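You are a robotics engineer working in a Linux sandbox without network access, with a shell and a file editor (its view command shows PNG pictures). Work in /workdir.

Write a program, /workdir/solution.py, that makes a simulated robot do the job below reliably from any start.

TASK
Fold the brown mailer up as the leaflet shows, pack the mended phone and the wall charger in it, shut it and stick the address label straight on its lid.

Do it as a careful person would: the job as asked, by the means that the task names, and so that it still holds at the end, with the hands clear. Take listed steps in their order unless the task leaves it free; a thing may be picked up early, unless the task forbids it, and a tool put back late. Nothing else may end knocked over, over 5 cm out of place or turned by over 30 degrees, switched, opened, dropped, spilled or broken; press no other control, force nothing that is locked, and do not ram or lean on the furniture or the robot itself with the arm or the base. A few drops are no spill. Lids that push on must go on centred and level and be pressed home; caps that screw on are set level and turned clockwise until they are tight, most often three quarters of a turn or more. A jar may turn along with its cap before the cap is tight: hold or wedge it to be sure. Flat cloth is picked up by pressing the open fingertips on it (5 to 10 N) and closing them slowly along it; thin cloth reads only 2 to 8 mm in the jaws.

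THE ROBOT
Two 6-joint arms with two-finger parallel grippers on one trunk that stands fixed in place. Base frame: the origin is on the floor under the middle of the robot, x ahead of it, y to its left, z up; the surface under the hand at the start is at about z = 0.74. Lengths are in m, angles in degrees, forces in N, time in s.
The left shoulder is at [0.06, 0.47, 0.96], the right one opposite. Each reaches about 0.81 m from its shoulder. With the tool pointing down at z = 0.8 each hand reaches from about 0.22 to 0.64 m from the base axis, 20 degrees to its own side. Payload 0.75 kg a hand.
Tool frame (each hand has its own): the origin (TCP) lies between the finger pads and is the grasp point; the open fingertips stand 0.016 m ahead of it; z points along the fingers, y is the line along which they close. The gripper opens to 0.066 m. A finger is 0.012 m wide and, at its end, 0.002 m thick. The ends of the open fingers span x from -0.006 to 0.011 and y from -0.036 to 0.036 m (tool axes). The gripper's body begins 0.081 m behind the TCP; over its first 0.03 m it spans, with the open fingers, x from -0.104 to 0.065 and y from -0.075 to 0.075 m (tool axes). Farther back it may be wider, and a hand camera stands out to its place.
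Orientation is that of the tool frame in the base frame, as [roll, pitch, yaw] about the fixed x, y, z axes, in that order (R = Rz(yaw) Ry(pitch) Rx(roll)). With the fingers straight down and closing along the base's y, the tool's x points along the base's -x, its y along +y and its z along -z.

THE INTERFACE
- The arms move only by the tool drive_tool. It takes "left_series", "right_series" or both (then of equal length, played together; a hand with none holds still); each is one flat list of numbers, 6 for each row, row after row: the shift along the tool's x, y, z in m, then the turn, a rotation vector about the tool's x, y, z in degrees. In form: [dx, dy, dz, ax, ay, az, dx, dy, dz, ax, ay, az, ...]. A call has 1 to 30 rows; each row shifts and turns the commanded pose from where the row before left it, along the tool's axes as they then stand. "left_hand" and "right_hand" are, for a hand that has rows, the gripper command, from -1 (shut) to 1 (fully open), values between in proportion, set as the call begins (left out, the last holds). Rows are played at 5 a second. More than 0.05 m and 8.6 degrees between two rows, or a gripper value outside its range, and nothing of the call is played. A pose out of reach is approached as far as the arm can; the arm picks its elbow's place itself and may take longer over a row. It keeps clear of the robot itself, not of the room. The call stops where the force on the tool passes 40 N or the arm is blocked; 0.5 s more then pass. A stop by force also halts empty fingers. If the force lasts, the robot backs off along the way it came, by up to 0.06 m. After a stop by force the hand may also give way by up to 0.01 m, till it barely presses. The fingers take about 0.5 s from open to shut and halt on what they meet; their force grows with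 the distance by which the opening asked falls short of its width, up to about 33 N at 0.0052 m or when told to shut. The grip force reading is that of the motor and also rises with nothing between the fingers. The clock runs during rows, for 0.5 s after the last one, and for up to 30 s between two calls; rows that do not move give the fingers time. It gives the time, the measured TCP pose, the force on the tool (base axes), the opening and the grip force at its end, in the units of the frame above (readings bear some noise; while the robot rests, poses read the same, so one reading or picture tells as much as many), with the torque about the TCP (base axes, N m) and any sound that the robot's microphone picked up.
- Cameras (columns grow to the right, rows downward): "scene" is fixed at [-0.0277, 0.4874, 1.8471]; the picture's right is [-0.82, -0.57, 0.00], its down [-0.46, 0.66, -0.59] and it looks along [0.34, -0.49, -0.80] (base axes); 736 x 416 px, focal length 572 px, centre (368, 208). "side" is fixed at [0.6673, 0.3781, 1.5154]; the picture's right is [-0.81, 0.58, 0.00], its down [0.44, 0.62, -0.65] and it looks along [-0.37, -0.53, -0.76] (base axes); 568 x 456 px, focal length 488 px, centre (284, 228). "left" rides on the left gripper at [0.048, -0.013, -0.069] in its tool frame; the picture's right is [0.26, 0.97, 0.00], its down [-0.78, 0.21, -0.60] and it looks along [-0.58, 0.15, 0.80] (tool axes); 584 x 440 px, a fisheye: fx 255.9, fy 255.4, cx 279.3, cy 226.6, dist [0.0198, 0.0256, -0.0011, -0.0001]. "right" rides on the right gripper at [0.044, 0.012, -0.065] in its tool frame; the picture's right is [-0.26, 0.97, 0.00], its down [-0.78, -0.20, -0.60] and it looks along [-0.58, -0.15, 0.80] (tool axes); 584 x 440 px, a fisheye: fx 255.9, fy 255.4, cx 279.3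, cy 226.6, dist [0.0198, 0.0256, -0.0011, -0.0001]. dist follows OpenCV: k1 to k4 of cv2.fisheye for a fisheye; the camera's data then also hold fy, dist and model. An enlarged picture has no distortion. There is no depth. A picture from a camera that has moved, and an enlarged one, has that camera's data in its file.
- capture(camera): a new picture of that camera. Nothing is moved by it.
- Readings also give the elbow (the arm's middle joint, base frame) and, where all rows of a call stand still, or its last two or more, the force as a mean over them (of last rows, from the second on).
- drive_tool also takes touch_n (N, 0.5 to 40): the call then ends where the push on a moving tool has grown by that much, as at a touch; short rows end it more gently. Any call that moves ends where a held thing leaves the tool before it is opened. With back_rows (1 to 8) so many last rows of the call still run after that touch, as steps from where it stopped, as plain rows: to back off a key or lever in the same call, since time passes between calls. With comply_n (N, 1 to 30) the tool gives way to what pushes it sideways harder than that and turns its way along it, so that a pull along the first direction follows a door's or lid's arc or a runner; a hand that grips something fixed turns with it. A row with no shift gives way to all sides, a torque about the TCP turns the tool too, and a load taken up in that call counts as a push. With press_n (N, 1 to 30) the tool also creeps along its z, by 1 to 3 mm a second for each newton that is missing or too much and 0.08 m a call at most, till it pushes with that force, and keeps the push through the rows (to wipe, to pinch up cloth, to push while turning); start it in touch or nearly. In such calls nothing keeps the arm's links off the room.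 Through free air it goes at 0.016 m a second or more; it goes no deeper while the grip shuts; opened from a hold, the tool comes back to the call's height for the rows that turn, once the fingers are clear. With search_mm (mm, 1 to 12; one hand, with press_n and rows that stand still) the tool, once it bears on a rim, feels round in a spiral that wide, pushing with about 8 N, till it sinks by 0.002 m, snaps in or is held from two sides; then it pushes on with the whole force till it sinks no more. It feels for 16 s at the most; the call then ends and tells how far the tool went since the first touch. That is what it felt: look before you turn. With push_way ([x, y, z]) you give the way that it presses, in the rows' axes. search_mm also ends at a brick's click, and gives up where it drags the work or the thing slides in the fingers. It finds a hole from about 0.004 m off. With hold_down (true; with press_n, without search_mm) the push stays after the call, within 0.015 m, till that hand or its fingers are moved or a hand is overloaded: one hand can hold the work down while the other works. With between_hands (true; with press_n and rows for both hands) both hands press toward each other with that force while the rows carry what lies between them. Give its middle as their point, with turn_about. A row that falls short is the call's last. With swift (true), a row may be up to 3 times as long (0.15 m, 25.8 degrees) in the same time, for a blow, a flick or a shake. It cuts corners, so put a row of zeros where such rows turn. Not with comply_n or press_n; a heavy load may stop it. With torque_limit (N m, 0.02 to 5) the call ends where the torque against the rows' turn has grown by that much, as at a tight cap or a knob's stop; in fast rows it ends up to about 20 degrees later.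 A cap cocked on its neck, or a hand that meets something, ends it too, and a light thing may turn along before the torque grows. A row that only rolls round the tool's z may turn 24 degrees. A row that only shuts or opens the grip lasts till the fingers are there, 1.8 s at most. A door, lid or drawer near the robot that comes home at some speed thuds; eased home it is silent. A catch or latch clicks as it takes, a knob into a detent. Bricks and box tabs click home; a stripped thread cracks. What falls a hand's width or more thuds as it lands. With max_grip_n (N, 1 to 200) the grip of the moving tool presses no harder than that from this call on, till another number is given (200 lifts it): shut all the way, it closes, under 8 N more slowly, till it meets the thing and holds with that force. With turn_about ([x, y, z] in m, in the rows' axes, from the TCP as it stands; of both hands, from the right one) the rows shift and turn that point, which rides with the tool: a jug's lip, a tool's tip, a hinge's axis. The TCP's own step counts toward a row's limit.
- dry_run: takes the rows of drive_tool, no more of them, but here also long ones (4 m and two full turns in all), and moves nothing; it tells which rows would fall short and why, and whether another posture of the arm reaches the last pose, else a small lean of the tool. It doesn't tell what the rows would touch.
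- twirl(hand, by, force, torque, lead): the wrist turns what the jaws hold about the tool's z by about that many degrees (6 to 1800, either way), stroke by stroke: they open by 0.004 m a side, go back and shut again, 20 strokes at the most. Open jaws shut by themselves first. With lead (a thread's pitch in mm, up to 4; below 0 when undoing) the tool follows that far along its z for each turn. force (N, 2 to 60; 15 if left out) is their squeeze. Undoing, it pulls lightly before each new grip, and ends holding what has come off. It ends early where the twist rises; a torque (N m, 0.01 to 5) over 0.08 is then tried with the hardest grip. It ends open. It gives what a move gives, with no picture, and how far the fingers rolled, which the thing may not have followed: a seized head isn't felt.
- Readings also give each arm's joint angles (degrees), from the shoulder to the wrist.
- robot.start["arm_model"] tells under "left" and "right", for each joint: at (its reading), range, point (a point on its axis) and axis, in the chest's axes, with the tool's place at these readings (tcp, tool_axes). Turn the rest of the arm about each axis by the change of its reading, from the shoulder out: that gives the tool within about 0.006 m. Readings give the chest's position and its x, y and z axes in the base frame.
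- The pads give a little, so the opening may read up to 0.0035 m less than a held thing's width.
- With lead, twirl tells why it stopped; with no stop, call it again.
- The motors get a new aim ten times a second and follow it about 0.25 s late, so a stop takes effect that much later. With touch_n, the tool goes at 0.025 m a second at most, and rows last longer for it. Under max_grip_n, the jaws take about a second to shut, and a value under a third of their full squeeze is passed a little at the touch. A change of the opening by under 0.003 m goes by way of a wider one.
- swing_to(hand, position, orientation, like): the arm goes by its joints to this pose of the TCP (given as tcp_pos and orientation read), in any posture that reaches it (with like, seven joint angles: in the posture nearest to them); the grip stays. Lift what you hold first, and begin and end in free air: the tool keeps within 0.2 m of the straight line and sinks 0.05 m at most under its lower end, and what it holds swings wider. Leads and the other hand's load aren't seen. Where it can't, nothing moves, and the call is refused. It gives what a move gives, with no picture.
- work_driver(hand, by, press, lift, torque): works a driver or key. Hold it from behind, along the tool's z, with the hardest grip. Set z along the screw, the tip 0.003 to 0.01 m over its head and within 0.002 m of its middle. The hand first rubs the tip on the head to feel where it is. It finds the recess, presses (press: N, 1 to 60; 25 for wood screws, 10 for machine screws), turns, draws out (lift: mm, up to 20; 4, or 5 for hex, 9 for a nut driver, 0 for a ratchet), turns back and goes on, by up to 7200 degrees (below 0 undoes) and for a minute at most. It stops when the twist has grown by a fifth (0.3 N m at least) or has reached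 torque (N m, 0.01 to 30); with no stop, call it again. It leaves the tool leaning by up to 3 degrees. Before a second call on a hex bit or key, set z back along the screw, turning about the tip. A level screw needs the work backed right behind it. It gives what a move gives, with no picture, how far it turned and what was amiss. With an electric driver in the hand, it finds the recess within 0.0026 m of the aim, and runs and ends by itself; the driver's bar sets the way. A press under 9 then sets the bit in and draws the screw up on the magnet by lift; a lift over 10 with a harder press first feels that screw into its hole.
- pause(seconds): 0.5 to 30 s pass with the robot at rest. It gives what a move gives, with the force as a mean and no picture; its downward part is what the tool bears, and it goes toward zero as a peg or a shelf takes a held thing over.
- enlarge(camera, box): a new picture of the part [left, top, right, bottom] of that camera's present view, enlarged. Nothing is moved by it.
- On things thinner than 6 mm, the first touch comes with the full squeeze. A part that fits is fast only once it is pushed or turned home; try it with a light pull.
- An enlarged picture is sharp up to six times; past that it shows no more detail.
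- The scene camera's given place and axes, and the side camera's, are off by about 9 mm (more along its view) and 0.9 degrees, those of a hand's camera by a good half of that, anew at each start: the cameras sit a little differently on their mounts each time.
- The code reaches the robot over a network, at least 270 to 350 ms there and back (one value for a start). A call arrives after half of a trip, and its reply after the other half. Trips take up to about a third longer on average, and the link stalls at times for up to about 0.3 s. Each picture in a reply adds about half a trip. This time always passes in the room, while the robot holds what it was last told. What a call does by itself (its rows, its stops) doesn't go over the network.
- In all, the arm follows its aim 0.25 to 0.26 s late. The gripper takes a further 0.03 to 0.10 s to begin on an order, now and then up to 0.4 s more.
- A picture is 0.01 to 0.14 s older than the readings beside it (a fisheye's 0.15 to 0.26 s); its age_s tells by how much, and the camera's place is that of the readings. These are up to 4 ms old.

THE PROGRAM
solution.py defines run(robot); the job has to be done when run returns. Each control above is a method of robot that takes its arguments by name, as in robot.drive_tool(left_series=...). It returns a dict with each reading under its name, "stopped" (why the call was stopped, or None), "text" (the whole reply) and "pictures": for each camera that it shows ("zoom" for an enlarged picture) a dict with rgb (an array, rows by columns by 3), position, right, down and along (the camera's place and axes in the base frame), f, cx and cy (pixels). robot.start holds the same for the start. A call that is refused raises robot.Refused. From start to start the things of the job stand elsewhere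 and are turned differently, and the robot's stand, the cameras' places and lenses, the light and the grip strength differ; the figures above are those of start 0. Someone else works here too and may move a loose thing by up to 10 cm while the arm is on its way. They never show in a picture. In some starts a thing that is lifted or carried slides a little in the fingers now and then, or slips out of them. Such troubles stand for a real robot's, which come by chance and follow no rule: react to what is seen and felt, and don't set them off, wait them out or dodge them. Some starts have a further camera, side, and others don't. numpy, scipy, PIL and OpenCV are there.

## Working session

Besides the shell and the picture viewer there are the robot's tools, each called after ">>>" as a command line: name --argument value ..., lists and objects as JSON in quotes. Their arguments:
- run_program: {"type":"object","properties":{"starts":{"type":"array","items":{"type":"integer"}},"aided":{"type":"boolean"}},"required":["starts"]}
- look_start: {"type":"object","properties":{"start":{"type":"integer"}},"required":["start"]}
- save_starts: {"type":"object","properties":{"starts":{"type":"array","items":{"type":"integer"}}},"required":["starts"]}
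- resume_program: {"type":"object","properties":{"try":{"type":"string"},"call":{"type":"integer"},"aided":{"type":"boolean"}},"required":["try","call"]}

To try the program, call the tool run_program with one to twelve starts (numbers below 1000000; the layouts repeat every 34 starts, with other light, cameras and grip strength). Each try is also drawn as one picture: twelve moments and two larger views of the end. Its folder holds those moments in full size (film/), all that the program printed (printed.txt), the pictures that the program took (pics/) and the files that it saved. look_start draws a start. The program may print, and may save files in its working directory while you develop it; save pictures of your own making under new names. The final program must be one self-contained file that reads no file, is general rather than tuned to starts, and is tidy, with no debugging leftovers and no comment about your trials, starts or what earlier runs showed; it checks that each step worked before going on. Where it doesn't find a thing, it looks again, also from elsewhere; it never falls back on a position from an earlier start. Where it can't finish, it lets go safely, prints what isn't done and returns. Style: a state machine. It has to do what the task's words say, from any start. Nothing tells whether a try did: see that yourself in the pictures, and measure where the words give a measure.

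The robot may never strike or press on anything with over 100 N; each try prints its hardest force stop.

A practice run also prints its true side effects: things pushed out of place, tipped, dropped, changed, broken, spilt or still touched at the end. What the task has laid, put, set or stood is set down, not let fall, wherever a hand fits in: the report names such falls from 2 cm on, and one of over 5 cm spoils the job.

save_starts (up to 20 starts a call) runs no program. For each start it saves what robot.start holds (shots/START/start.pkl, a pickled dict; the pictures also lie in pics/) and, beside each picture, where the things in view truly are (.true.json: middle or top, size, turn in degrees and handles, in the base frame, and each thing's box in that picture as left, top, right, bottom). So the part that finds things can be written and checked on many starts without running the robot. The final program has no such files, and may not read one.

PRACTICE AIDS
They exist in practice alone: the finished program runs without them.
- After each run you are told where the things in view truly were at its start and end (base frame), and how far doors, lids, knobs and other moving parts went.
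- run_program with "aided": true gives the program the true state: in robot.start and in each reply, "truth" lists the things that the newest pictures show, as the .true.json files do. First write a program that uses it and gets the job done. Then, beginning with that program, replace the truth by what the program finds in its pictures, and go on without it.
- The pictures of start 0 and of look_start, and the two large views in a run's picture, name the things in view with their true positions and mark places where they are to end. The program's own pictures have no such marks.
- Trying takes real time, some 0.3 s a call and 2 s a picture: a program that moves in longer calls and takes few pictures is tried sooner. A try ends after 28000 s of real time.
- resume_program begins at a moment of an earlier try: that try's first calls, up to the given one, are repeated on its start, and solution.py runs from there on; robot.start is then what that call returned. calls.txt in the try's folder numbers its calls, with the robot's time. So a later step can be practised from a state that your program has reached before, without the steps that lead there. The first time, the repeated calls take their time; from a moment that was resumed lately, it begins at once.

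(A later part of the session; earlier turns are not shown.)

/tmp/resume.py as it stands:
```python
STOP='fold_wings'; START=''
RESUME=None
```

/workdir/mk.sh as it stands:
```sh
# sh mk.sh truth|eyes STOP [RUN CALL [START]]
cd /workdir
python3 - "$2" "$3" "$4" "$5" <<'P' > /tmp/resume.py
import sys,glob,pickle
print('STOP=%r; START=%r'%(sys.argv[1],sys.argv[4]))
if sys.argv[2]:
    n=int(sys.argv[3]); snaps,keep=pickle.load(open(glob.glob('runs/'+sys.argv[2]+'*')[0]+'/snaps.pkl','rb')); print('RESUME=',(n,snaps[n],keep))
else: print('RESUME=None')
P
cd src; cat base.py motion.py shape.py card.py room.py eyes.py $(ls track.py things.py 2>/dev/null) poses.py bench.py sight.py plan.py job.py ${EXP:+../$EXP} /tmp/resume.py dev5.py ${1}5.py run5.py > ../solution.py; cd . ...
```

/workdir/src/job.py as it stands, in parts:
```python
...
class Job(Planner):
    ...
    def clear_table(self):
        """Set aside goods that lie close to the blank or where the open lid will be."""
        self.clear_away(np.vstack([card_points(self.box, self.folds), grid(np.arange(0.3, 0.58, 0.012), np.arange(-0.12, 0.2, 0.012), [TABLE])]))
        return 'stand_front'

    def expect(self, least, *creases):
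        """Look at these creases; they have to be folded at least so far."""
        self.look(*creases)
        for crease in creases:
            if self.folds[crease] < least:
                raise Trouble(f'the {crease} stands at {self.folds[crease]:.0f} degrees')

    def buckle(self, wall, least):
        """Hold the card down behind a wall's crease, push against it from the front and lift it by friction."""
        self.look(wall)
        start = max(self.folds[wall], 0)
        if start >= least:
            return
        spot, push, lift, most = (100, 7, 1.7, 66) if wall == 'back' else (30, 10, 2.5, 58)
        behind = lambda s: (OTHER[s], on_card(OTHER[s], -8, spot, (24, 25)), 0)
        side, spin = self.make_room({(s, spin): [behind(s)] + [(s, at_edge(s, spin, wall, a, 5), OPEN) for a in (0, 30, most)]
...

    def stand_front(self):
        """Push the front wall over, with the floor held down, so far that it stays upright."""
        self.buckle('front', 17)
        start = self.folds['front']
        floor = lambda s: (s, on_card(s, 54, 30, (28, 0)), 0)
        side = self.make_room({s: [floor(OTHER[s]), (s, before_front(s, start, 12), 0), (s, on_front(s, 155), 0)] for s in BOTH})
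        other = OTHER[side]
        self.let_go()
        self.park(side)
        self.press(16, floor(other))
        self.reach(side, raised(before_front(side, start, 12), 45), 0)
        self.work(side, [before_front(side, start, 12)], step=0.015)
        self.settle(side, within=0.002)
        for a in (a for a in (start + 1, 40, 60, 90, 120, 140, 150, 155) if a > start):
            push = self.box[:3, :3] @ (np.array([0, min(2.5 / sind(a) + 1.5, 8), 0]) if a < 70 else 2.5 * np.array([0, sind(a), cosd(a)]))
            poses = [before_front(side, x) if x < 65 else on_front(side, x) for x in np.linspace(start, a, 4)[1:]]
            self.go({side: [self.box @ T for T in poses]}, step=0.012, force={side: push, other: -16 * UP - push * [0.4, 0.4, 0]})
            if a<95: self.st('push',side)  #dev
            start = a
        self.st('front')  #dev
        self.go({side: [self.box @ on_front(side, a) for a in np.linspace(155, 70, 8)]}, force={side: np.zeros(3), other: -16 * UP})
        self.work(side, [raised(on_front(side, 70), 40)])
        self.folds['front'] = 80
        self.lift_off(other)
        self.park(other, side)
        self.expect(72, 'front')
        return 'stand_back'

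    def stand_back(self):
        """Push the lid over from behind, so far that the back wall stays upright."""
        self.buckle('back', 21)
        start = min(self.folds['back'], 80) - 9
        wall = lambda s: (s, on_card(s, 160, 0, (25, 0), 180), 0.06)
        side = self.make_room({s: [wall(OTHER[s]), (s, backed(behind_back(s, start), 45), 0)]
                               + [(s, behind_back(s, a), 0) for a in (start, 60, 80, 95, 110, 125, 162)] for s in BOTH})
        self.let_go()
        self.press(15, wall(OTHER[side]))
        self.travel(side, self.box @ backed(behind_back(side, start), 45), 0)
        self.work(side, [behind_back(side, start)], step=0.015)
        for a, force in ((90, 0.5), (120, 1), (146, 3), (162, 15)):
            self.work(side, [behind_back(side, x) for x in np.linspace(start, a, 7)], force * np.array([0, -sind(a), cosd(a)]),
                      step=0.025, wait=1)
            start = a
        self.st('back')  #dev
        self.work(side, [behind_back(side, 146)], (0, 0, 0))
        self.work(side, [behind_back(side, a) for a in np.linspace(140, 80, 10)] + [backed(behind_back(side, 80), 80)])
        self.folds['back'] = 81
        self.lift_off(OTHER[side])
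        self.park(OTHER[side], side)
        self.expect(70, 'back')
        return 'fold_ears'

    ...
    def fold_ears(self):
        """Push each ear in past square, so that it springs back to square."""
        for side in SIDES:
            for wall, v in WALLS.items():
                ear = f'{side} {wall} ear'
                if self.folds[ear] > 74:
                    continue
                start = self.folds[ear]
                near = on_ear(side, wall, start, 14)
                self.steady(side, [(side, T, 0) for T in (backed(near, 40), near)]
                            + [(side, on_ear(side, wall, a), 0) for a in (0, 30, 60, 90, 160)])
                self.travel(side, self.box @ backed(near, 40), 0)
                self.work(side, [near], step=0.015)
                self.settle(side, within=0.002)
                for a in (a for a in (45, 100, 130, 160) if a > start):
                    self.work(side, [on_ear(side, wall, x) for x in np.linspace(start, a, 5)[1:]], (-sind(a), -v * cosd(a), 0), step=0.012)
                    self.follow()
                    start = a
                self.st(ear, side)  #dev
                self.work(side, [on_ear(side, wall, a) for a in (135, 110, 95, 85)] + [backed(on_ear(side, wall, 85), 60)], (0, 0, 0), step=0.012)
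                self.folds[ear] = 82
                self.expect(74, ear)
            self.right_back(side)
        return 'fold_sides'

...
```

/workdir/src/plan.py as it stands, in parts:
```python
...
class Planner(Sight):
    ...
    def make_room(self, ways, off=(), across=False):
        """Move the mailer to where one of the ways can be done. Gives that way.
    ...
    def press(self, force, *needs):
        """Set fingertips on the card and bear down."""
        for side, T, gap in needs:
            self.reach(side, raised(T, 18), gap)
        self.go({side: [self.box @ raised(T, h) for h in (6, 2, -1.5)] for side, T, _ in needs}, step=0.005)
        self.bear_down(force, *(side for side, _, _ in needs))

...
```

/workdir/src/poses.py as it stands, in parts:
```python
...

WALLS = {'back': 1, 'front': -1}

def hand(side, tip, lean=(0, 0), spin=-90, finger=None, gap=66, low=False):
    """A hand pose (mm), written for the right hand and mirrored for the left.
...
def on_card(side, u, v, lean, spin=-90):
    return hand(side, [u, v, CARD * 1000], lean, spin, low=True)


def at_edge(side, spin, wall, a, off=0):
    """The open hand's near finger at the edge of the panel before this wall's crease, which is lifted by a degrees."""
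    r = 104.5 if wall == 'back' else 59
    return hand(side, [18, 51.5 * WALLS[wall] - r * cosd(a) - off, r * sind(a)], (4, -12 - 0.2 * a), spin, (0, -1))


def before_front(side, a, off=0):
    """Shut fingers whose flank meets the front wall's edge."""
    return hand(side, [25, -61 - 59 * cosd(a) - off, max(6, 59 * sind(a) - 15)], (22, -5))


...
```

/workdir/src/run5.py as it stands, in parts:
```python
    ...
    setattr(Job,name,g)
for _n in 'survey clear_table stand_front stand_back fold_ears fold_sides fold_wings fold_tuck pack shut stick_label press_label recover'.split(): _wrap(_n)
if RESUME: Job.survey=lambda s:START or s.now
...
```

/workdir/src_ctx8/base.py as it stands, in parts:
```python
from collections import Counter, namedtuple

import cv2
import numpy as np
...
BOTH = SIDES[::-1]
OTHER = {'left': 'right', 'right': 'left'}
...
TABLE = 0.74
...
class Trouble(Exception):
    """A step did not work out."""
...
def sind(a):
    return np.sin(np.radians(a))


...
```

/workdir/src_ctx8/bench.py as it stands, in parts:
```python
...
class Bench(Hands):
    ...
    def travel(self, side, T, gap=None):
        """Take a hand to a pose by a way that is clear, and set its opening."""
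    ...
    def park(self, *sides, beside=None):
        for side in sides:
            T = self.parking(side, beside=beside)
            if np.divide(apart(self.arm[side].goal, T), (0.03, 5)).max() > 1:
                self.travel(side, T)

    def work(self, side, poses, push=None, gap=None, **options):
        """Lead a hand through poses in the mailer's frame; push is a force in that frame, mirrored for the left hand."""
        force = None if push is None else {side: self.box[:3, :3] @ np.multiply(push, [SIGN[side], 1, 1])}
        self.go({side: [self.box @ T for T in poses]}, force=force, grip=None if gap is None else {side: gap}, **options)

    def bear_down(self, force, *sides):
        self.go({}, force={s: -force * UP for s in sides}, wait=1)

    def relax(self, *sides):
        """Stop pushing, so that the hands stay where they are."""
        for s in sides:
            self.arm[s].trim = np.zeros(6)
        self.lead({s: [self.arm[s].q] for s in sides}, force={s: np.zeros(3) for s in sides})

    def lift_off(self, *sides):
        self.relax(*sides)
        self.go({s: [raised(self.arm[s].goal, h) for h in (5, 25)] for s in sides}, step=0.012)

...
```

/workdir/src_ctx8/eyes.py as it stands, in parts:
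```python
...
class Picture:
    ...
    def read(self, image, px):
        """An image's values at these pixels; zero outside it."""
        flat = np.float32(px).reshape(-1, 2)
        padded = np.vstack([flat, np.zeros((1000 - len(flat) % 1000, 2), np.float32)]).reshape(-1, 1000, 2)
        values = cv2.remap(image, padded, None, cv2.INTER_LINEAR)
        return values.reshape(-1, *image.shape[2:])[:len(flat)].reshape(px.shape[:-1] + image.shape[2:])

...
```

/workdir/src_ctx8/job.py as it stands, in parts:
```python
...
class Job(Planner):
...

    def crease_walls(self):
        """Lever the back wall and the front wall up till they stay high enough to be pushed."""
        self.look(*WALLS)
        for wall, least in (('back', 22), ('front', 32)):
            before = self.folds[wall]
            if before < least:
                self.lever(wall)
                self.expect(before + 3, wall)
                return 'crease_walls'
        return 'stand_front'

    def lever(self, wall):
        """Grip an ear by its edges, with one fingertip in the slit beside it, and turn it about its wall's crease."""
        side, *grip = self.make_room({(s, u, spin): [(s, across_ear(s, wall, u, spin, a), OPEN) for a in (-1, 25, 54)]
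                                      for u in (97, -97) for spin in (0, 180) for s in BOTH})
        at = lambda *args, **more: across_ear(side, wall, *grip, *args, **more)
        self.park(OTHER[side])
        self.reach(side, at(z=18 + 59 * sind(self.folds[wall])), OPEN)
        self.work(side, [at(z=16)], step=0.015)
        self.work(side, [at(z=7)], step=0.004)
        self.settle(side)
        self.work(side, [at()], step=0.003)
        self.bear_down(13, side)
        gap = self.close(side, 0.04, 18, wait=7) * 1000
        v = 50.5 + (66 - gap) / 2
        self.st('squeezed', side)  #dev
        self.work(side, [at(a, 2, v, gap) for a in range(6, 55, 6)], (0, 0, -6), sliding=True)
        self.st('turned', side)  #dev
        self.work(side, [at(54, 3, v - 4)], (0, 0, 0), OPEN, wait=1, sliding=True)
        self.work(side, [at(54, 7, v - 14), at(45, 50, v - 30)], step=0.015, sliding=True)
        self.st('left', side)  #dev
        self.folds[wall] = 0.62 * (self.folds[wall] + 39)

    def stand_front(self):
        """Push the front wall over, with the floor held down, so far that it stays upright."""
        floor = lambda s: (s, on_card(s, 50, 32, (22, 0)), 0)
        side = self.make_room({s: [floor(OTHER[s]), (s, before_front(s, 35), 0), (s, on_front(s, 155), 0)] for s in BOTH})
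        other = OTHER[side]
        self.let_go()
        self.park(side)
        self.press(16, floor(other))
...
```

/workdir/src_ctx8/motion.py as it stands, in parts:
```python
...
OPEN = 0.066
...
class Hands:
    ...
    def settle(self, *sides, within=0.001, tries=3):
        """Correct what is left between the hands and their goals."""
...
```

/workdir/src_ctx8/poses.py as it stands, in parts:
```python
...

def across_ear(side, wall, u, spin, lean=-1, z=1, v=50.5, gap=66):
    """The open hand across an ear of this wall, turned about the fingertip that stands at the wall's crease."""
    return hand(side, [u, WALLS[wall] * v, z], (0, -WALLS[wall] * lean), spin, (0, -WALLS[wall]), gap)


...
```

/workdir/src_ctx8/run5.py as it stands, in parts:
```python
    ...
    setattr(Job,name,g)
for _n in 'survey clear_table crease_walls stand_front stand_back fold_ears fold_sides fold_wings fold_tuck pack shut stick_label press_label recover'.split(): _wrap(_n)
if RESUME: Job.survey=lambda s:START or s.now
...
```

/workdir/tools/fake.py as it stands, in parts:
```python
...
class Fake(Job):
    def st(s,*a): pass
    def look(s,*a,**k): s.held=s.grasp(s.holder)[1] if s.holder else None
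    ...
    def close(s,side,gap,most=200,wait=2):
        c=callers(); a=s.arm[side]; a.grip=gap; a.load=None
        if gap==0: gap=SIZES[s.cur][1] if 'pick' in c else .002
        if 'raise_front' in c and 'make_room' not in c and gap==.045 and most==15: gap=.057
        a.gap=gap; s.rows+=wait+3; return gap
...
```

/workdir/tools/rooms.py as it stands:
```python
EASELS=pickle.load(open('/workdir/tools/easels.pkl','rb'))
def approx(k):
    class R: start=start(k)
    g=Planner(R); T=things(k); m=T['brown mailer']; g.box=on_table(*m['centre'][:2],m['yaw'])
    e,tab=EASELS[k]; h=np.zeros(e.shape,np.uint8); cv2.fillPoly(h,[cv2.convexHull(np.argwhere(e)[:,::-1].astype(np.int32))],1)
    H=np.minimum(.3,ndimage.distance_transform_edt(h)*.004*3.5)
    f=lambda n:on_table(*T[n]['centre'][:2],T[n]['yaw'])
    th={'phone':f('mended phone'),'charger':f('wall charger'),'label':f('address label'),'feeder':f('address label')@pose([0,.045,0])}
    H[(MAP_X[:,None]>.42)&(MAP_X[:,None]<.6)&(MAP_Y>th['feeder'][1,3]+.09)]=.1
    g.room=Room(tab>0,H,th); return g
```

View /workdir/start0/pics/000_scene.png

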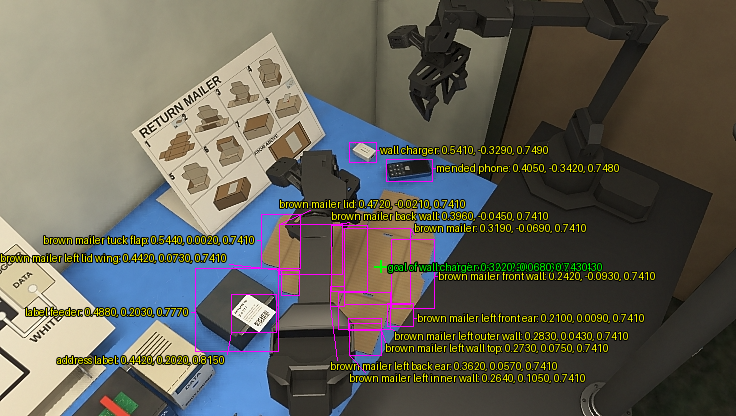

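```bash
cd /workdir; cp -r src src_ctx9; python3 - <<'P'
import re
p='src/job.py'; s=open(p).read()
a=s.index('    def buckle(self'); b=s.index('    def stand_front(self')
new='''    def crease_walls(self):
        """Give the front and the back wall a first bend, so that a finger gets under them."""
        self.look(*WALLS)
        walls = [wall for wall in WALLS if self.folds[wall] < 17]
        if not walls:
            return 'stand_front'
        floor = lambda s: (s, on_card(s, 54, 0, (28, 0)), 0)
        side, spin = self.make_room({(s, spin): [floor(OTHER[s])] + [(s, across_ear(s, spin, wall, a), OPEN) for wall in walls for a in (-2, 54)]
                                     for spin in (180, 0) for s in BOTH})
        self.park(side)
        self.press(14, floor(OTHER[side]))
        for wall in walls:
            self.lever(side, spin, wall)
        self.lift_off(OTHER[side])
        self.park(OTHER[side], side)
        self.expect(17, *walls)
        return 'stand_front'

    def lever(self, side, spin, wall):
        """Grip an ear by its edges, with one fingertip in the slit beside it, and turn it about its wall's crease."""
        at = lambda *args, **more: across_ear(side, spin, wall, *args, **more)
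        self.travel(side, self.box @ at(z=18 + 59 * sind(self.folds[wall])), OPEN)
        for tilt in (-2, 0, -3.5, -1):
            self.work(side, [at(tilt, 7)], (0, 0, 0), step=0.006)
            self.settle(side)
            self.look(near=side)
            self.work(side, [at(tilt, 4)])
            self.settle(side)
            self.work(side, [at(tilt)], step=0.003)
            self.bear_down(15, side)
            self.st('landed', side)  #dev
            gap = self.close(side, 0.042, 20, wait=7) * 1000
            self.st('squeezed', side)  #dev
            if gap > 54.5:
                gap = self.close(side, 0.042, 26, wait=5) * 1000
                self.st('harder', side)  #dev
            if 49.5 < gap < 54.5:
                break
            self.relax(side)
            self.close(side, OPEN)
        else:
            raise Trouble(f'the {wall} ear is not between the fingers')
        for angles in ((4, 10, 16, 22), (28, 34, 40, 46), (50, 54)):
            self.work(side, [at(a, 1, 54.5, gap) for a in angles], sliding=True)
            self.st('turned', side)  #dev
        self.work(side, [at(54, 2, 53)], (0, 0, -2), OPEN, wait=1, sliding=True)
        self.st('open', side)  #dev
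        self.work(side, [at(54, 5, 47), at(54, 12, 38)], (0, 0, 0), step=0.005, sliding=True)
        self.st('out', side)  #dev
        self.work(side, [at(40, 50, 25)], step=0.015, sliding=True)
        self.st('left', side)  #dev
        self.folds[wall] = 24

'''
s=s[:a]+new+s[b:]
s=s.replace("        self.buckle('front', 17)\n","").replace("        self.buckle('back', 21)\n","")
s=s.replace("""[TABLE])]))
        return 'stand_front'""","""[TABLE])]))
        return 'crease_walls'""")
open(p,'w').write(s)
p='src/poses.py'; s=open(p).read()
a=s.index('def at_edge'); b=s.index('def before_front')
s=s[:a]+'''def across_ear(side, spin, wall, lean=-2, z=1, v=50.5, gap=66):
    """The open hand across an ear of this wall, turned about the fingertip that stands at the wall's crease."""
    return hand(side, [97, WALLS[wall] * v, z], (0, -WALLS[wall] * lean), spin, (0, -WALLS[wall]), gap)


'''+s[b:]
s=s.replace("WALLS = {'back': 1, 'front': -1}","WALLS = {'front': -1, 'back': 1}")
open(p,'w').write(s)
p='src/job.py'; s=open(p).read()
s=s.replace("for wall, v in WALLS.items():","for wall, v in reversed(WALLS.items()):")
open(p,'w').write(s)
p='src/run5.py'; s=open(p).read()
s=s.replace("clear_table stand_front","clear_table crease_walls stand_front"); open(p,'w').write(s)
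P
cat tools/fake.py; cat src/sight.py src/eyes.py
```

```text
exec(open('/workdir/tools/env.py').read()); exec(open('/workdir/tools/rooms.py').read())
import traceback
V='-v' in sys.argv
_print=print
def print(*a):
    if V: _print('   ',*a)
    elif a[0] in('aside',): G.notes.append('aside '+a[1])
    elif a[0]=='route': G.notes.append(f'r{a[1]}/{a[2]}')
    elif a[0]=='room' and 'buckle' in callers(): G.notes.append(f'{a[1]}{(where(G.box) if a[2] is None else a[2])[2]:.0f}/{a[3]}')
    elif a[0]=='room' and a[3]<4: G.notes.append(f'{G.state}:m{a[3]}')
def callers(): return [f.name for f in traceback.extract_stack()]
class Fake(Job):
    def st(s,*a): pass
    def look(s,*a,**k): s.held=s.grasp(s.holder)[1] if s.holder else None
    def find(s,n,**k): return s.room.things[n]
    def label_in_hand(s,g): return np.eye(4)
    def check_label(s): pass
    def check_packed(s,*a): pass
    def let_go(s):
        if s.holder: s.folds['front']=82
        Job.let_go(s)
    def fetch(s,n): s.notes.append('fetch '+n); Job.fetch(s,n)
    def close(s,side,gap,most=200,wait=2):
        c=callers(); a=s.arm[side]; a.grip=gap; a.load=None
        if gap==0: gap=SIZES[s.cur][1] if 'pick' in c else .002
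        if 'raise_front' in c and 'make_room' not in c and gap==.045 and most==15: gap=.057
        a.gap=gap; s.rows+=wait+3; return gap
    def pick(s,n,l): s.cur=n; Job.pick(s,n,l)
    def lead(s,aims,grip=None,force=None,free=False,wait=0,sliding=False,**o):
        n=max(map(len,aims.values())); s.rows+=n+wait+4; c=callers()
        for h,g in (grip or {}).items():
            if g!=s.arm[h].grip: s.arm[h].gap=g
            s.arm[h].grip=g
        for h,f in (force or {}).items(): s.arm[h].force=np.array(f,float)
        for i in range(n):
            for h,p in aims.items(): s.arm[h].q=s.arm[h].aim=p[i]
            for h in aims:
                a=s.arm[h]; b=s.arm[OTHER[h]]; P=hand_points(a.T,a.gap); C=hand_points(a.true(a.drive(a.q,a.force)+SAG*a.chain.weight(a.q)),a.gap)
                m={'stand':np.maximum(C[:,0]-.179,C[:,2]-.86).min(),'obst':s.room.clearance(P,['label']*('take_label' in c or 'stick_label' in c)+([s.cur] if 'pick' in c else [])+list(GOODS)*('fetch' in c)).min(),
                   'hands':hand_distance(b.T,b.gap,P).min()-float(os.environ.get('HM',.004)),'table':P[56:,2].min()-TABLE-.005,'ease':a.ease(a.T[None])[0]/1000}
                for k,v in m.items():
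                    key=f"{s.state}/{[x for x in c if x not in('lead','go','work','callers')][-1]}:{h[0]}:{k}"
                    if v<-.0015: s.bad[key]=min(s.bad.get(key,0),round(v*1000))
for k in [int(a) for a in sys.argv[1:] if a!='-v']:
    a=approx(k); G=g=Fake(a.robot); g.box,g.room=a.box,a.room; g.rows=0; g.bad={}; g.notes=[]; g.state='clear_table'; t=time.time(); g.cur=''
    for h,arm in g.arm.items(): arm.q=arm.aim=arm.posture(g.parking(h))
    n=0
    while g.state!=os.environ.get('END','done'):
        print(g.state)
        try: g.state=getattr(g,g.state)()
        except Again:
            n+=1
            if n>9: g.notes.append('LOOP'); break
        except Exception as e:
            g.notes.append(f'FAIL {g.state} {[(f.name,f.lineno) for f in traceback.extract_tb(e.__traceback__)][1:]} {e!r}'); break
    _print(k,f'{g.rows/5:.0f}s cpu{time.time()-t:.0f}',g.notes,g.bad,flush=True)

# ---------------------------------------------------------------- seeing

# Hand poses from which a hand's camera looks at the blank: tip (mm), lean, spin.
VIEWS = (((260, 60, 190), (0, -15), -90), ((150, 10, 150), (45, 0), -90), ((110, 130, 160), (30, -30), -90),
         ((0, 70, 150), (40, -15), -140), ((70, 90, 150), (20, 5), 180), ((130, 60, 210), (5, -20), 185),
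         ((120, 30, 150), (10, 10), -90), ((40, 30, 160), (20, -25), -20), ((110, 50, 150), (10, -5), 35),
         ((60, 40, 220), (25, -10), -60))
# How far off joints, arm base, hand camera and fixed camera may be.
ARM_DOUBT = np.r_[np.radians([1.5, 1, 1, 3, 2, 4]), [0.003] * 3, np.radians([0.4] * 3), [0.005] * 3, np.radians([0.5] * 3)]
CAMERA_DOUBT = np.r_[0.008, 0.008, 0.015, np.radians([0.9] * 3)]


class Sight(Bench):
    """Finds the true places of cameras, hands and things."""

    def __init__(self, robot):
        super().__init__(robot)
        self.cameras = robot.start['pictures']
        self.fixed = [name for name in self.cameras if name not in SIDES]
        self.nominal = {name: camera_pose(data) for name, data in self.cameras.items()}
        for side, arm in self.arm.items():
            self.nominal[side] = inv(arm.measured @ TIP) @ self.nominal[side]
        self.mount, self.trusted = dict(self.nominal), []

    def eye(self, name, q=None):
        return self.arm[name].true(q) @ self.mount[name] if name in SIDES else self.mount[name]

    def picture(self, name, data):
        q = self.arm[name].q if name in SIDES else None
        picture = Picture(data, self.eye(name, q), np.vstack([STAND_BALLS] + [arm.balls() for arm in self.arm.values()]))
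        picture.name, picture.q = name, q
        return picture

    def capture(self, name):
        return self.picture(name, self.robot.capture(camera=name)['pictures'][name])

    def close_up(self, name, X):
        """A fixed camera's enlarged picture of these points."""
        whole = self.picture(name, self.cameras[name])
        px, size = whole.pixels(X), np.array(whole.clear.shape[::-1])
        half = size / 2 * np.clip(((np.ptp(px, axis=0) + 30) / size).max(), 0.25, 0.9)
        middle = np.clip((px.min(0) + px.max(0)) / 2, half, size - half)
        box = np.r_[middle - half, middle + half].astype(int).tolist()
        return self.picture(name, self.robot.enlarge(camera=name, box=box)['pictures']['zoom'])

    def share_in_view(self, name, X):
        picture = self.picture(name, self.cameras[name])
        return picture.at(picture.clear, X).mean()

    def tour(self):
        """Pictures of the blank and its surroundings from all cameras, with the hands high above the table."""
        frame = on_table(np.clip(self.box[0, 3], 0.29, 0.33), np.clip(self.box[1, 3], -0.12, 0.08), -90)
        card, pictures, best = card_points(self.box, {}), [], dict.fromkeys(self.fixed, -1)
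        self.park(*SIDES)
        for side in SIDES:
            for T in [frame @ hand(side, *view) for view in VIEWS] + [self.parking(side)]:
                if self.arm[side].ease(T[None])[0] > 3:
                    self.travel(side, T, OPEN)
                    pictures.append(self.capture(side))
                for name in self.fixed:
                    share = self.share_in_view(name, card)
                    if share > best[name] + 0.2:
                        best[name] = share
                        pictures += [self.capture(name), self.close_up(name, card)]
        return pictures

    def adjust(self, x):
        """Take these corrections for the blank, the arms and the cameras."""
        self.box = on_table(*x[:3])
        for (side, arm), d in zip(self.arm.items(), x[3:39].reshape(2, 18) * ARM_DOUBT):
            shoulder = pose(arm.chain.points[1])
            arm.offset, arm.base = d[:6], shoulder @ nudge(d[6:12]) @ inv(shoulder)
            self.mount[side] = self.nominal[side] @ nudge(d[12:])
        for name, d in zip(self.fixed, x[39:].reshape(-1, 6) * CAMERA_DOUBT):
            self.mount[name] = self.nominal[name] @ nudge(d)

    def calibrate(self, pictures):
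        """Find the corrections under which all pictures show the blank in one place. Gives how many of a hand's do, at least."""
        x = np.r_[where(self.box), np.zeros(36 + 6 * len(self.fixed))]
        self.adjust(x)
        for p in pictures:
            turn_to_blank(p, self.box)
        for reaches in ((14, 10, 7, 5, 3, 3), (7, 5, 3, 3), (4, 3, 3)):
            fits = []
            for p in pictures:
                H, count = fit_to_blank(p, self.box, reaches)
                doubt = 4 * np.linalg.inv(H) + np.diag(np.repeat([0.0003, 0.001], 3) ** 2)
                if count > 40:
                    fits.append((p, inv(self.box) @ p.T, np.linalg.inv(np.linalg.cholesky(doubt))))

            def misfits(x):
                self.adjust(x)
                return np.array([W @ deviation(self.box @ T, self.eye(p.name, p.q)) for p, T, W in fits]).reshape(-1, 6)

            def residuals(x):
                r = misfits(x)
                return np.r_[(r / (1 + np.sum(r * r, 1, keepdims=True) / 25) ** 0.4).ravel(), x[3:]]
            x = least_squares(residuals, x, x_scale=np.r_[0.003, 0.003, 0.5, np.ones(len(x) - 3)], max_nfev=25).x
            agree = np.linalg.norm(misfits(x), axis=1) < 8
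            for p in pictures:
                p.T = self.eye(p.name, p.q)
        sound = Counter(fit[0].name for ok, fit in zip(agree, fits) if ok)
        self.trusted = [name for name in self.fixed if sound[name]]
        return min(sound[side] for side in SIDES)

    def pictures_of(self, X, hands=SIDES):
        """Pictures from these hands' cameras, and from the fixed ones that have the points in view."""
        return [self.capture(side) for side in hands] + [self.close_up(c, X) for c in self.trusted if self.share_in_view(c, X) > 0.25]

# ---------------------------------------------------------------- pictures

def camera_pose(data):
    return pose(data['position'], squared_up(np.column_stack([data['right'], data['down'], data['along']])))


class Picture:
    """A picture, the pose of its camera, and where in it card, bare table and the robot are."""

    def __init__(self, data, T, balls):
        self.T, self.balls = T, balls
        self.f, self.centre = np.array([data['f'], data.get('fy', data['f'])]), np.array([data['cx'], data['cy']]) - 0.5
        self.dist = np.array(data['dist']) if data.get('model') == 'fisheye' else None
        self.rgb = cv2.GaussianBlur(data['rgb'].astype(np.float32), (0, 0), 0.8)
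        red, blue = self.rgb[..., 0], self.rgb[..., 2]
        self.warmth = (red - blue) / (red + blue + 20)
        bluish = (self.warmth < -0.2) & (blue > 55)
        self.table = np.float32(bluish & (blue > 0.55 * np.median(blue[bluish] if bluish.any() else 0)))
        self.kind = np.float32((self.warmth > 0.13) & (red > 40)) - bluish
        self.mask_robot()

    def mask_robot(self):
        self.clear = np.ones(self.rgb.shape[:2], np.float32)
        C = apply(inv(self.T), self.balls[:, :3])
        far = np.linalg.norm(C, axis=1)
        shown = (C[:, 2] > 0.3 * far) & (far > 2.5 * self.balls[:, 3])
        size = self.balls[:, 3] * self.f[0] / (far if self.dist is not None else np.maximum(C[:, 2], 0.01))
        for px, r in zip(self.pixels(self.balls[shown, :3]), size[shown]):
            cv2.circle(self.clear, (int(px[0]), int(px[1])), int(r) + 1, 0, -1)
        if self.dist is not None:
            rows, columns = np.indices(self.clear.shape)
            self.clear[np.hypot(columns - self.centre[0], rows - self.centre[1]) > 1.06 * self.f[0]] = 0

    def pixels(self, X):
        C = (X - self.T[:3, 3]) @ self.T[:3, :3]
        if self.dist is None:
            return C[..., :2] / np.maximum(C[..., 2:], 1e-3) * self.f + self.centre
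        r = np.linalg.norm(C[..., :2], axis=-1, keepdims=True) + 1e-9
        angle = np.minimum(np.arctan2(r, C[..., 2:]), 1.6)
        return C[..., :2] / r * angle * np.polyval([*self.dist[::-1], 1], angle ** 2) * self.f + self.centre

    def read(self, image, px):
        """An image's values at these pixels; zero outside it."""
        flat = np.float32(px).reshape(-1, 2)
        padded = np.vstack([flat, np.zeros((1000 - len(flat) % 1000, 2), np.float32)]).reshape(-1, 1000, 2)
        values = cv2.remap(image, padded, None, cv2.INTER_LINEAR)
        return values.reshape(-1, *image.shape[2:])[:len(flat)].reshape(px.shape[:-1] + image.shape[2:])

    def at(self, image, X):
        px = self.pixels(X)
        return (self.read(image, px).T * self.read(self.clear, px).T).T


def from_above(pictures, images, height):
    """The images of all pictures as a map of the plane at this height, and how many show each place."""
    X = grid(MAP_X, MAP_Y, [TABLE + height])
    total = sum(p.at(image, X) for p, image in zip(pictures, images))
    count = sum(p.at(p.clear, X) for p in pictures)
    return (np.float32(v).reshape(len(MAP_X), len(MAP_Y)) for v in (total / np.maximum(count, 1), count))


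def best_match(layers, yaws):
    """Where on the maps their templates (points with weights) fit best: the score and the pose."""
    best = (-np.inf, None)
    for yaw in yaws:
        score = 0
        for chart, points, weights in layers:
            cells = np.round(points[:, :2] @ rot([0, 0, np.radians(yaw)])[:2, :2].T / CELL).astype(int)
            half = np.abs(cells).max()
            kernel = np.zeros((2 * half + 1,) * 2, np.float32)
            np.add.at(kernel, tuple((cells + half).T), weights)
            score = score + cv2.filter2D(chart, -1, kernel, borderType=cv2.BORDER_CONSTANT)
        i, j = np.unravel_index(score.argmax(), score.shape)
        if score[i, j] > best[0]:
            best = (score[i, j], on_table(MAP_X[i], MAP_Y[j], yaw))
    return best


def find_blank(pictures):
    """Roughly where the flat blank lies: card within its outline, table round it."""
    chart, _ = from_above(pictures, [p.kind for p in pictures], CARD)
    card = card_points(np.eye(4), {})
    ring = (RIM + 0.016 * RIM_OUT)[RIM_CREASE == 0]
    ring = ring[~np.any([inside(p.outline, ring) for p in PANELS.values()], axis=0)]
    layers = [(chart, card, 0.5 / len(card)), (chart, ring, -0.5 / len(ring))]
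    yaw = where(best_match(layers, range(-180, 180, 6))[1])[2]
    return best_match(layers, yaw + np.arange(-4, 5))


def relief(pictures, box, things):
    """The table's outline, and the heights of what stands on it: space through which table or blank shows is empty."""
    panels = [apply(box, np.insert(along_outline(p.outline, 0.002)[0], 2, CARD, 1)) for p in PANELS.values()]
    masks = []
    for p in pictures:
        blank = np.zeros(p.clear.shape, np.uint8)
        for outline in panels:
            cv2.fillPoly(blank, [np.int32(p.pixels(outline).clip(-999, 2000))], 1)
        masks.append(np.maximum(p.table, cv2.dilate(blank, np.ones((5, 5))) * (p.warmth > -0.3) * (p.rgb[..., 0] > 45)))
    cells, shape = grid(MAP_X, MAP_Y, [TABLE]), (len(MAP_X), len(MAP_Y))
    parts = ndimage.label(ndimage.binary_opening((sum(p.at(p.table, cells) for p in pictures) > 1.5).reshape(shape), iterations=3))[0]
    main = np.bincount(parts[parts > 0]) > 0.15 * np.bincount(parts[parts > 0]).max()
    table = cv2.fillPoly(np.zeros(shape, np.uint8), [cv2.convexHull(np.int32(np.argwhere(main[parts])[:, ::-1]))], 1) > 0
    loose = np.min([block_distance(T, SIZES[name], cells) for name, T in things.items()] + [np.ones(len(cells))], axis=0)
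    heights, taken = np.zeros(len(cells)), np.flatnonzero(ndimage.binary_erosion(table, iterations=3).ravel() & (loose > 0.018))
    for z in np.r_[0.004, np.arange(0.01, 0.1, 0.01), np.arange(0.1, 0.33, 0.025)]:
        taken = taken[sum(p.at(mask, cells[taken] + z * UP) for p, mask in zip(pictures, masks)) < 1.5]
        heights[taken] = z + 0.004
    return table, ndimage.grey_opening(heights.reshape(shape), 2)


def match_edges(picture, box, folds, reach):
    """For the mailer's edges in view: the points, their normals in the picture, where the picture has them, and their panels."""
    X, out, along, panels = edges_in_view(folds, apply(inv(box), picture.T[:3, 3]))
    px, outward, ahead = (picture.pixels(apply(box, X + 1e-4 * d)) for d in (0, out, along))
    normal = (ahead - px)[:, ::-1] * [1, -1]
    normal *= (np.sign(np.sum(normal * (outward - px), 1)) / (np.linalg.norm(normal, axis=1) + 1e-12))[:, None]
    steps = np.arange(-reach - 5, reach + 6)
    line = px[:, None] + steps[:, None] * normal[:, None]
    red, warmth, clear = (picture.read(image, line) for image in (picture.rgb[..., 0], picture.warmth, picture.clear))
    drop = (red[:, 4:-6] - red[:, 6:-4]) / (red[:, 3:-7] + 25)
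    card = np.clip(np.minimum(warmth[:, 2:-8], warmth[:, :-10]) / 0.08 - 1, 0, 1) * (red[:, 2:-8] > 45)
    score = np.minimum(drop * card, 0.2) * (drop * card > 0.05) * (np.minimum(clear[:, :-10], clear[:, 10:]) > 0.99)
    score *= (drop >= np.roll(drop, 1, 1)) & (drop >= np.roll(drop, -1, 1))
    score[:, [0, -1]] = 0
    found = np.flatnonzero(score.any(1))
    k = (score[found] * np.exp(-0.5 * (steps[5:-5] / reach) ** 2)).argmax(1)
    a, b, c = (drop[found, k + i] for i in (-1, 0, 1))
    shift = k - reach + 0.5 * (a - c) / np.minimum(a - 2 * b + c, -1e-6)
    return apply(box, X[found]), normal[found], px[found] + shift[:, None] * normal[found], panels[found]


def edge_errors(picture, X, normal, target):
    """How many pixels each point is from its edge, and how that changes as the point moves."""
    px = picture.pixels(X)
    slope = np.column_stack([np.sum((picture.pixels(X + 1e-5 * e) - px) * normal, 1) / 1e-5 for e in np.eye(3)])
    return np.sum((px - target) * normal, 1), slope


def turn_to_blank(picture, box):
    """Turn a picture's camera, coarsely, to where the blank's outline has card inside and table outside."""
    X, out, _, _ = edges_in_view({}, apply(inv(box), picture.T[:3, 3]))
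    width = 0.03 * np.linalg.norm(apply(box, X) - picture.T[:3, 3], axis=1)[:, None]
    sides = apply(box, np.array([X - width * out, X + width * out])[:, ::4])
    kind, start = cv2.GaussianBlur(picture.kind * picture.clear, (0, 0), 3), picture.T

    def score(turn):
        picture.T = start @ pose(R=rot(turn))
        inner, outer = picture.read(kind, picture.pixels(sides))
        return np.minimum(inner, -outer).clip(0).sum()
    span = np.arange(-9, 9.1, 1.5)
    score(max(np.radians(grid(span, span, [-5, 0, 5])), key=score))


def fit_to_blank(picture, box, reaches):
    """Move a picture's camera till the blank's edges fit. Gives the fit's weight matrix and how many points fit."""
    start, prior = picture.T, np.diag(np.repeat([0.02, 0.1], 3) ** -2.)
    for reach in reaches:
        X, normal, target, _ = match_edges(picture, box, {}, reach)
        for k in range(5):
            error, slope = edge_errors(picture, X, normal, target)
            slope = slope @ picture.T[:3, :3]
            J = -np.hstack([slope, np.cross(apply(inv(picture.T), X), slope)])
            weight = (1 + (error / max(0.5, reach / (3 + 1.5 * k))) ** 2) ** -2 / max(1, reach / 4) ** 2
            H = J.T @ (J * weight[:, None]) + prior
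            picture.T = picture.T @ nudge(-np.linalg.solve(H, J.T @ (weight * error) + prior @ deviation(start, picture.T)))
    return H, np.sum(np.abs(error) < 1)
```

```bash
cd /workdir; export OMP_NUM_THREADS=1; sed -i "s/'buckle' in callers()/'crease_walls' in callers()/; s/if 'raise_front' in c and 'make_room' not in c and gap==.045 and most==15: gap=.057/if 'lever' in c and gap==.042: gap=.0517/" tools/fake.py; sh mk.sh truth fold_wings; (END=fold_ears HM=.008 python3 tools/fake.py 0 1 2 3 4 5 6 7 > /tmp/a.txt &  END=fold_ears HM=.008 python3 tools/fake.py 12 13 20 24 25 30 31 33 > /tmp/b.txt; wait); cat /tmp/a.txt /tmp/b.txt
```

```text
0 55s cpu4 ["('right', 180)-85/16", "FAIL crease_walls [('crease_walls', 58), ('lever', 89), ('work', 85), ('go', 190), ('along', 142)] Trouble('the right hand cannot reach [ 0.435 -0.15   0.753]')"] {}
1 57s cpu3 ["('right', 180)-70/16", "FAIL crease_walls [('crease_walls', 58), ('lever', 89), ('work', 85), ('go', 190), ('along', 142)] Trouble('the right hand cannot reach [ 0.43  -0.185  0.755]')"] {}
2 75s cpu3 ['aside phone', "('right', 180)-65/16", "FAIL crease_walls [('crease_walls', 58), ('lever', 89), ('work', 85), ('go', 190), ('along', 142)] Trouble('the right hand cannot reach [ 0.422 -0.156  0.755]')"] {}
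3 55s cpu2 ["('left', 180)-115/15", "FAIL crease_walls [('crease_walls', 58), ('lever', 89), ('work', 85), ('go', 190), ('along', 142)] Trouble('the left hand cannot reach [0.435 0.136 0.755]')"] {}
4 102s cpu7 ['aside charger', 'aside phone', "('left', 180)-95/16", "FAIL crease_walls [('crease_walls', 58), ('lever', 89), ('work', 85), ('go', 190), ('along', 142)] Trouble('the left hand cannot reach [0.434 0.13  0.755]')"] {}
5 54s cpu2 ["('left', 180)-105/13", "FAIL crease_walls [('crease_walls', 58), ('lever', 89), ('work', 85), ('go', 190), ('along', 142)] Trouble('the left hand cannot reach [0.448 0.134 0.755]')"] {}
6 170s cpu13 ["('right', 0)-90/16"] {'crease_walls/lever:r:hands': -2}
7 54s cpu4 ["('right', 180)-90/14", "FAIL crease_walls [('crease_walls', 58), ('lever', 89), ('work', 85), ('go', 190), ('along', 142)] Trouble('the right hand cannot reach [ 0.452 -0.137  0.753]')"] {}
12 54s cpu4 ["('right', 180)-85/16", "FAIL crease_walls [('crease_walls', 58), ('lever', 89), ('work', 85), ('go', 190), ('along', 142)] Trouble('the right hand cannot reach [ 0.435 -0.15   0.753]')"] {}
13 78s cpu5 ['aside charger', "('left', 180)-105/12", "FAIL crease_walls [('crease_walls', 58), ('lever', 89), ('work', 85), ('go', 190), ('along', 142)] Trouble('the left hand cannot reach [0.436 0.114 0.755]')"] {}
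20 55s cpu2 ["('right', 180)-90/16", "FAIL crease_walls [('crease_walls', 58), ('lever', 89), ('work', 85), ('go', 190), ('along', 142)] Trouble('the right hand cannot reach [ 0.452 -0.197  0.753]')"] {}
24 122s cpu9 ['aside phone', 'fetch charger', 'aside charger', "('left', 180)-90/16", "FAIL crease_walls [('crease_walls', 58), ('lever', 89), ('work', 85), ('go', 190), ('along', 142)] Trouble('the left hand cannot reach [0.452 0.217 0.753]')"] {}
25 81s cpu4 ['aside charger', "('left', 180)-120/8", "FAIL crease_walls [('crease_walls', 58), ('lever', 89), ('work', 85), ('go', 190), ('along', 142)] Trouble('the left hand cannot reach [0.425 0.107 0.758]')"] {}
30 177s cpu9 ["('left', 0)-110/12"] {'crease_walls/lever:l:hands': -2}
31 56s cpu3 ["('right', 180)-85/16", "FAIL crease_walls [('crease_walls', 58), ('lever', 89), ('work', 85), ('go', 190), ('along', 142)] Trouble('the right hand cannot reach [ 0.434 -0.13   0.755]')"] {}
33 74s cpu4 ['aside phone', "('right', 180)-70/16", "FAIL crease_walls [('crease_walls', 58), ('lever', 89), ('work', 85), ('go', 190), ('along', 142)] Trouble('the right hand cannot reach [ 0.43  -0.185  0.755]')"] {}
```

```bash
cd /workdir; export OMP_NUM_THREADS=1; python3 - <<'P'
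p='src/job.py'; s=open(p).read()
a=s.index("        floor = lambda s: (s, on_card(s, 54, 0, (28, 0)), 0)"); b=s.index("        self.lift_off(OTHER[side])\n        self.park(OTHER[side], side)\n        self.expect(17")
s=s[:a]+'''        floor = lambda s: (s, on_card(s, 62, 0, (32, 0)), 0)
        side, spins = self.make_room({(s, spins): [floor(OTHER[s])] + [(s, across_ear(s, spin, wall, a), OPEN)
                                                                      for wall, spin in zip(walls, spins) for a in (-2, 54, 25, 40)]
                                      for spins in product((0, 180), repeat=len(walls)) for s in BOTH})
        self.park(side)
        self.press(14, floor(OTHER[side]))
        for wall, spin in zip(walls, spins):
            self.lever(side, spin, wall)
'''+s[b:]
open(p,'w').write(s)
p='src/base.py'; s=open(p).read()
s=s.replace("from collections import Counter, namedtuple\n","from collections import Counter, namedtuple\nfrom itertools import product\n"); open(p,'w').write(s)
P
sh mk.sh truth fold_wings; (END=stand_front HM=.008 python3 tools/fake.py 0 1 2 3 4 5 6 7 > /tmp/a.txt &  END=stand_front HM=.008 python3 tools/fake.py 12 13 20 24 25 30 31 33 > /tmp/b.txt; wait); cat /tmp/a.txt /tmp/b.txt | cut -c1-250
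```

```text
0 69s cpu6 ["('right', (0, 0))-90/16"] {}
1 70s cpu4 ["('right', (0, 0))-75/11"] {}
2 91s cpu4 ['aside phone', "('right', (0, 0))-65/10"] {}
3 71s cpu4 ["('left', (0, 0))-110/6"] {}
4 116s cpu14 ['aside charger', 'aside phone', "('left', (0, 0))-90/16"] {}
5 67s cpu4 ["('left', (0, 0))-100/10"] {}
6 68s cpu6 ["('right', (0, 0))-90/16"] {}
7 67s cpu6 ["('right', (0, 0))-90/13"] {}
12 67s cpu5 ["('right', (0, 0))-85/16"] {}
13 92s cpu7 ['aside charger', "('left', (0, 0))-100/9"] {}
20 68s cpu4 ["('right', (0, 0))-90/16"] {}
24 136s cpu13 ['aside phone', 'fetch charger', 'aside charger', "('left', (0, 0))-90/16"] {}
25 155s cpu28 ['aside charger', 'fetch phone', 'aside phone', 'aside charger', "('right', (0, 0))-65/8"] {}
30 69s cpu5 ["('right', (0, 0))-80/5"] {}
31 69s cpu6 ["('right', (0, 0))-85/16"] {}
33 89s cpu5 ['aside phone', "('right', (0, 0))-70/11"] {}
```

```bash
cd /workdir; export OMP_NUM_THREADS=1; python3 - <<'P'
p='src/job.py'; s=open(p).read()
a=s.index("        side, spins = self.make_room"); b=s.index("        self.lift_off(OTHER[side])\n        self.park(OTHER[side], side)\n        self.expect(17")
s=s[:a]+'''        side = self.make_room({s: [floor(OTHER[s])] + [(s, across_ear(s, wall, a), OPEN) for wall in walls for a in (-2, 54, 25, 40)]
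                               for s in BOTH})
        self.park(side)
        self.press(14, floor(OTHER[side]))
        for wall in walls:
            self.lever(side, wall)
'''+s[b:]
s=s.replace("def lever(self, side, spin, wall)","def lever(self, side, wall)").replace("across_ear(side, spin, wall, *args","across_ear(side, wall, *args")
open(p,'w').write(s)
p='src/poses.py'; s=open(p).read()
s=s.replace("def across_ear(side, spin, wall,","def across_ear(side, wall,").replace("(0, -WALLS[wall] * lean), spin, (0, -WALLS[wall]), gap)","(0, -WALLS[wall] * lean), 0, (0, -WALLS[wall]), gap)")
open(p,'w').write(s)
p='src/base.py'; s=open(p).read()
s=s.replace("from itertools import product\n",""); open(p,'w').write(s)
P
sh mk.sh truth fold_wings; END=fold_ears HM=.008 python3 tools/fake.py 0 3
```

```text
0 172s cpu10 ['right-90/16'] {}
3 226s cpu20 ['left-110/6', 'aside charger'] {}
```

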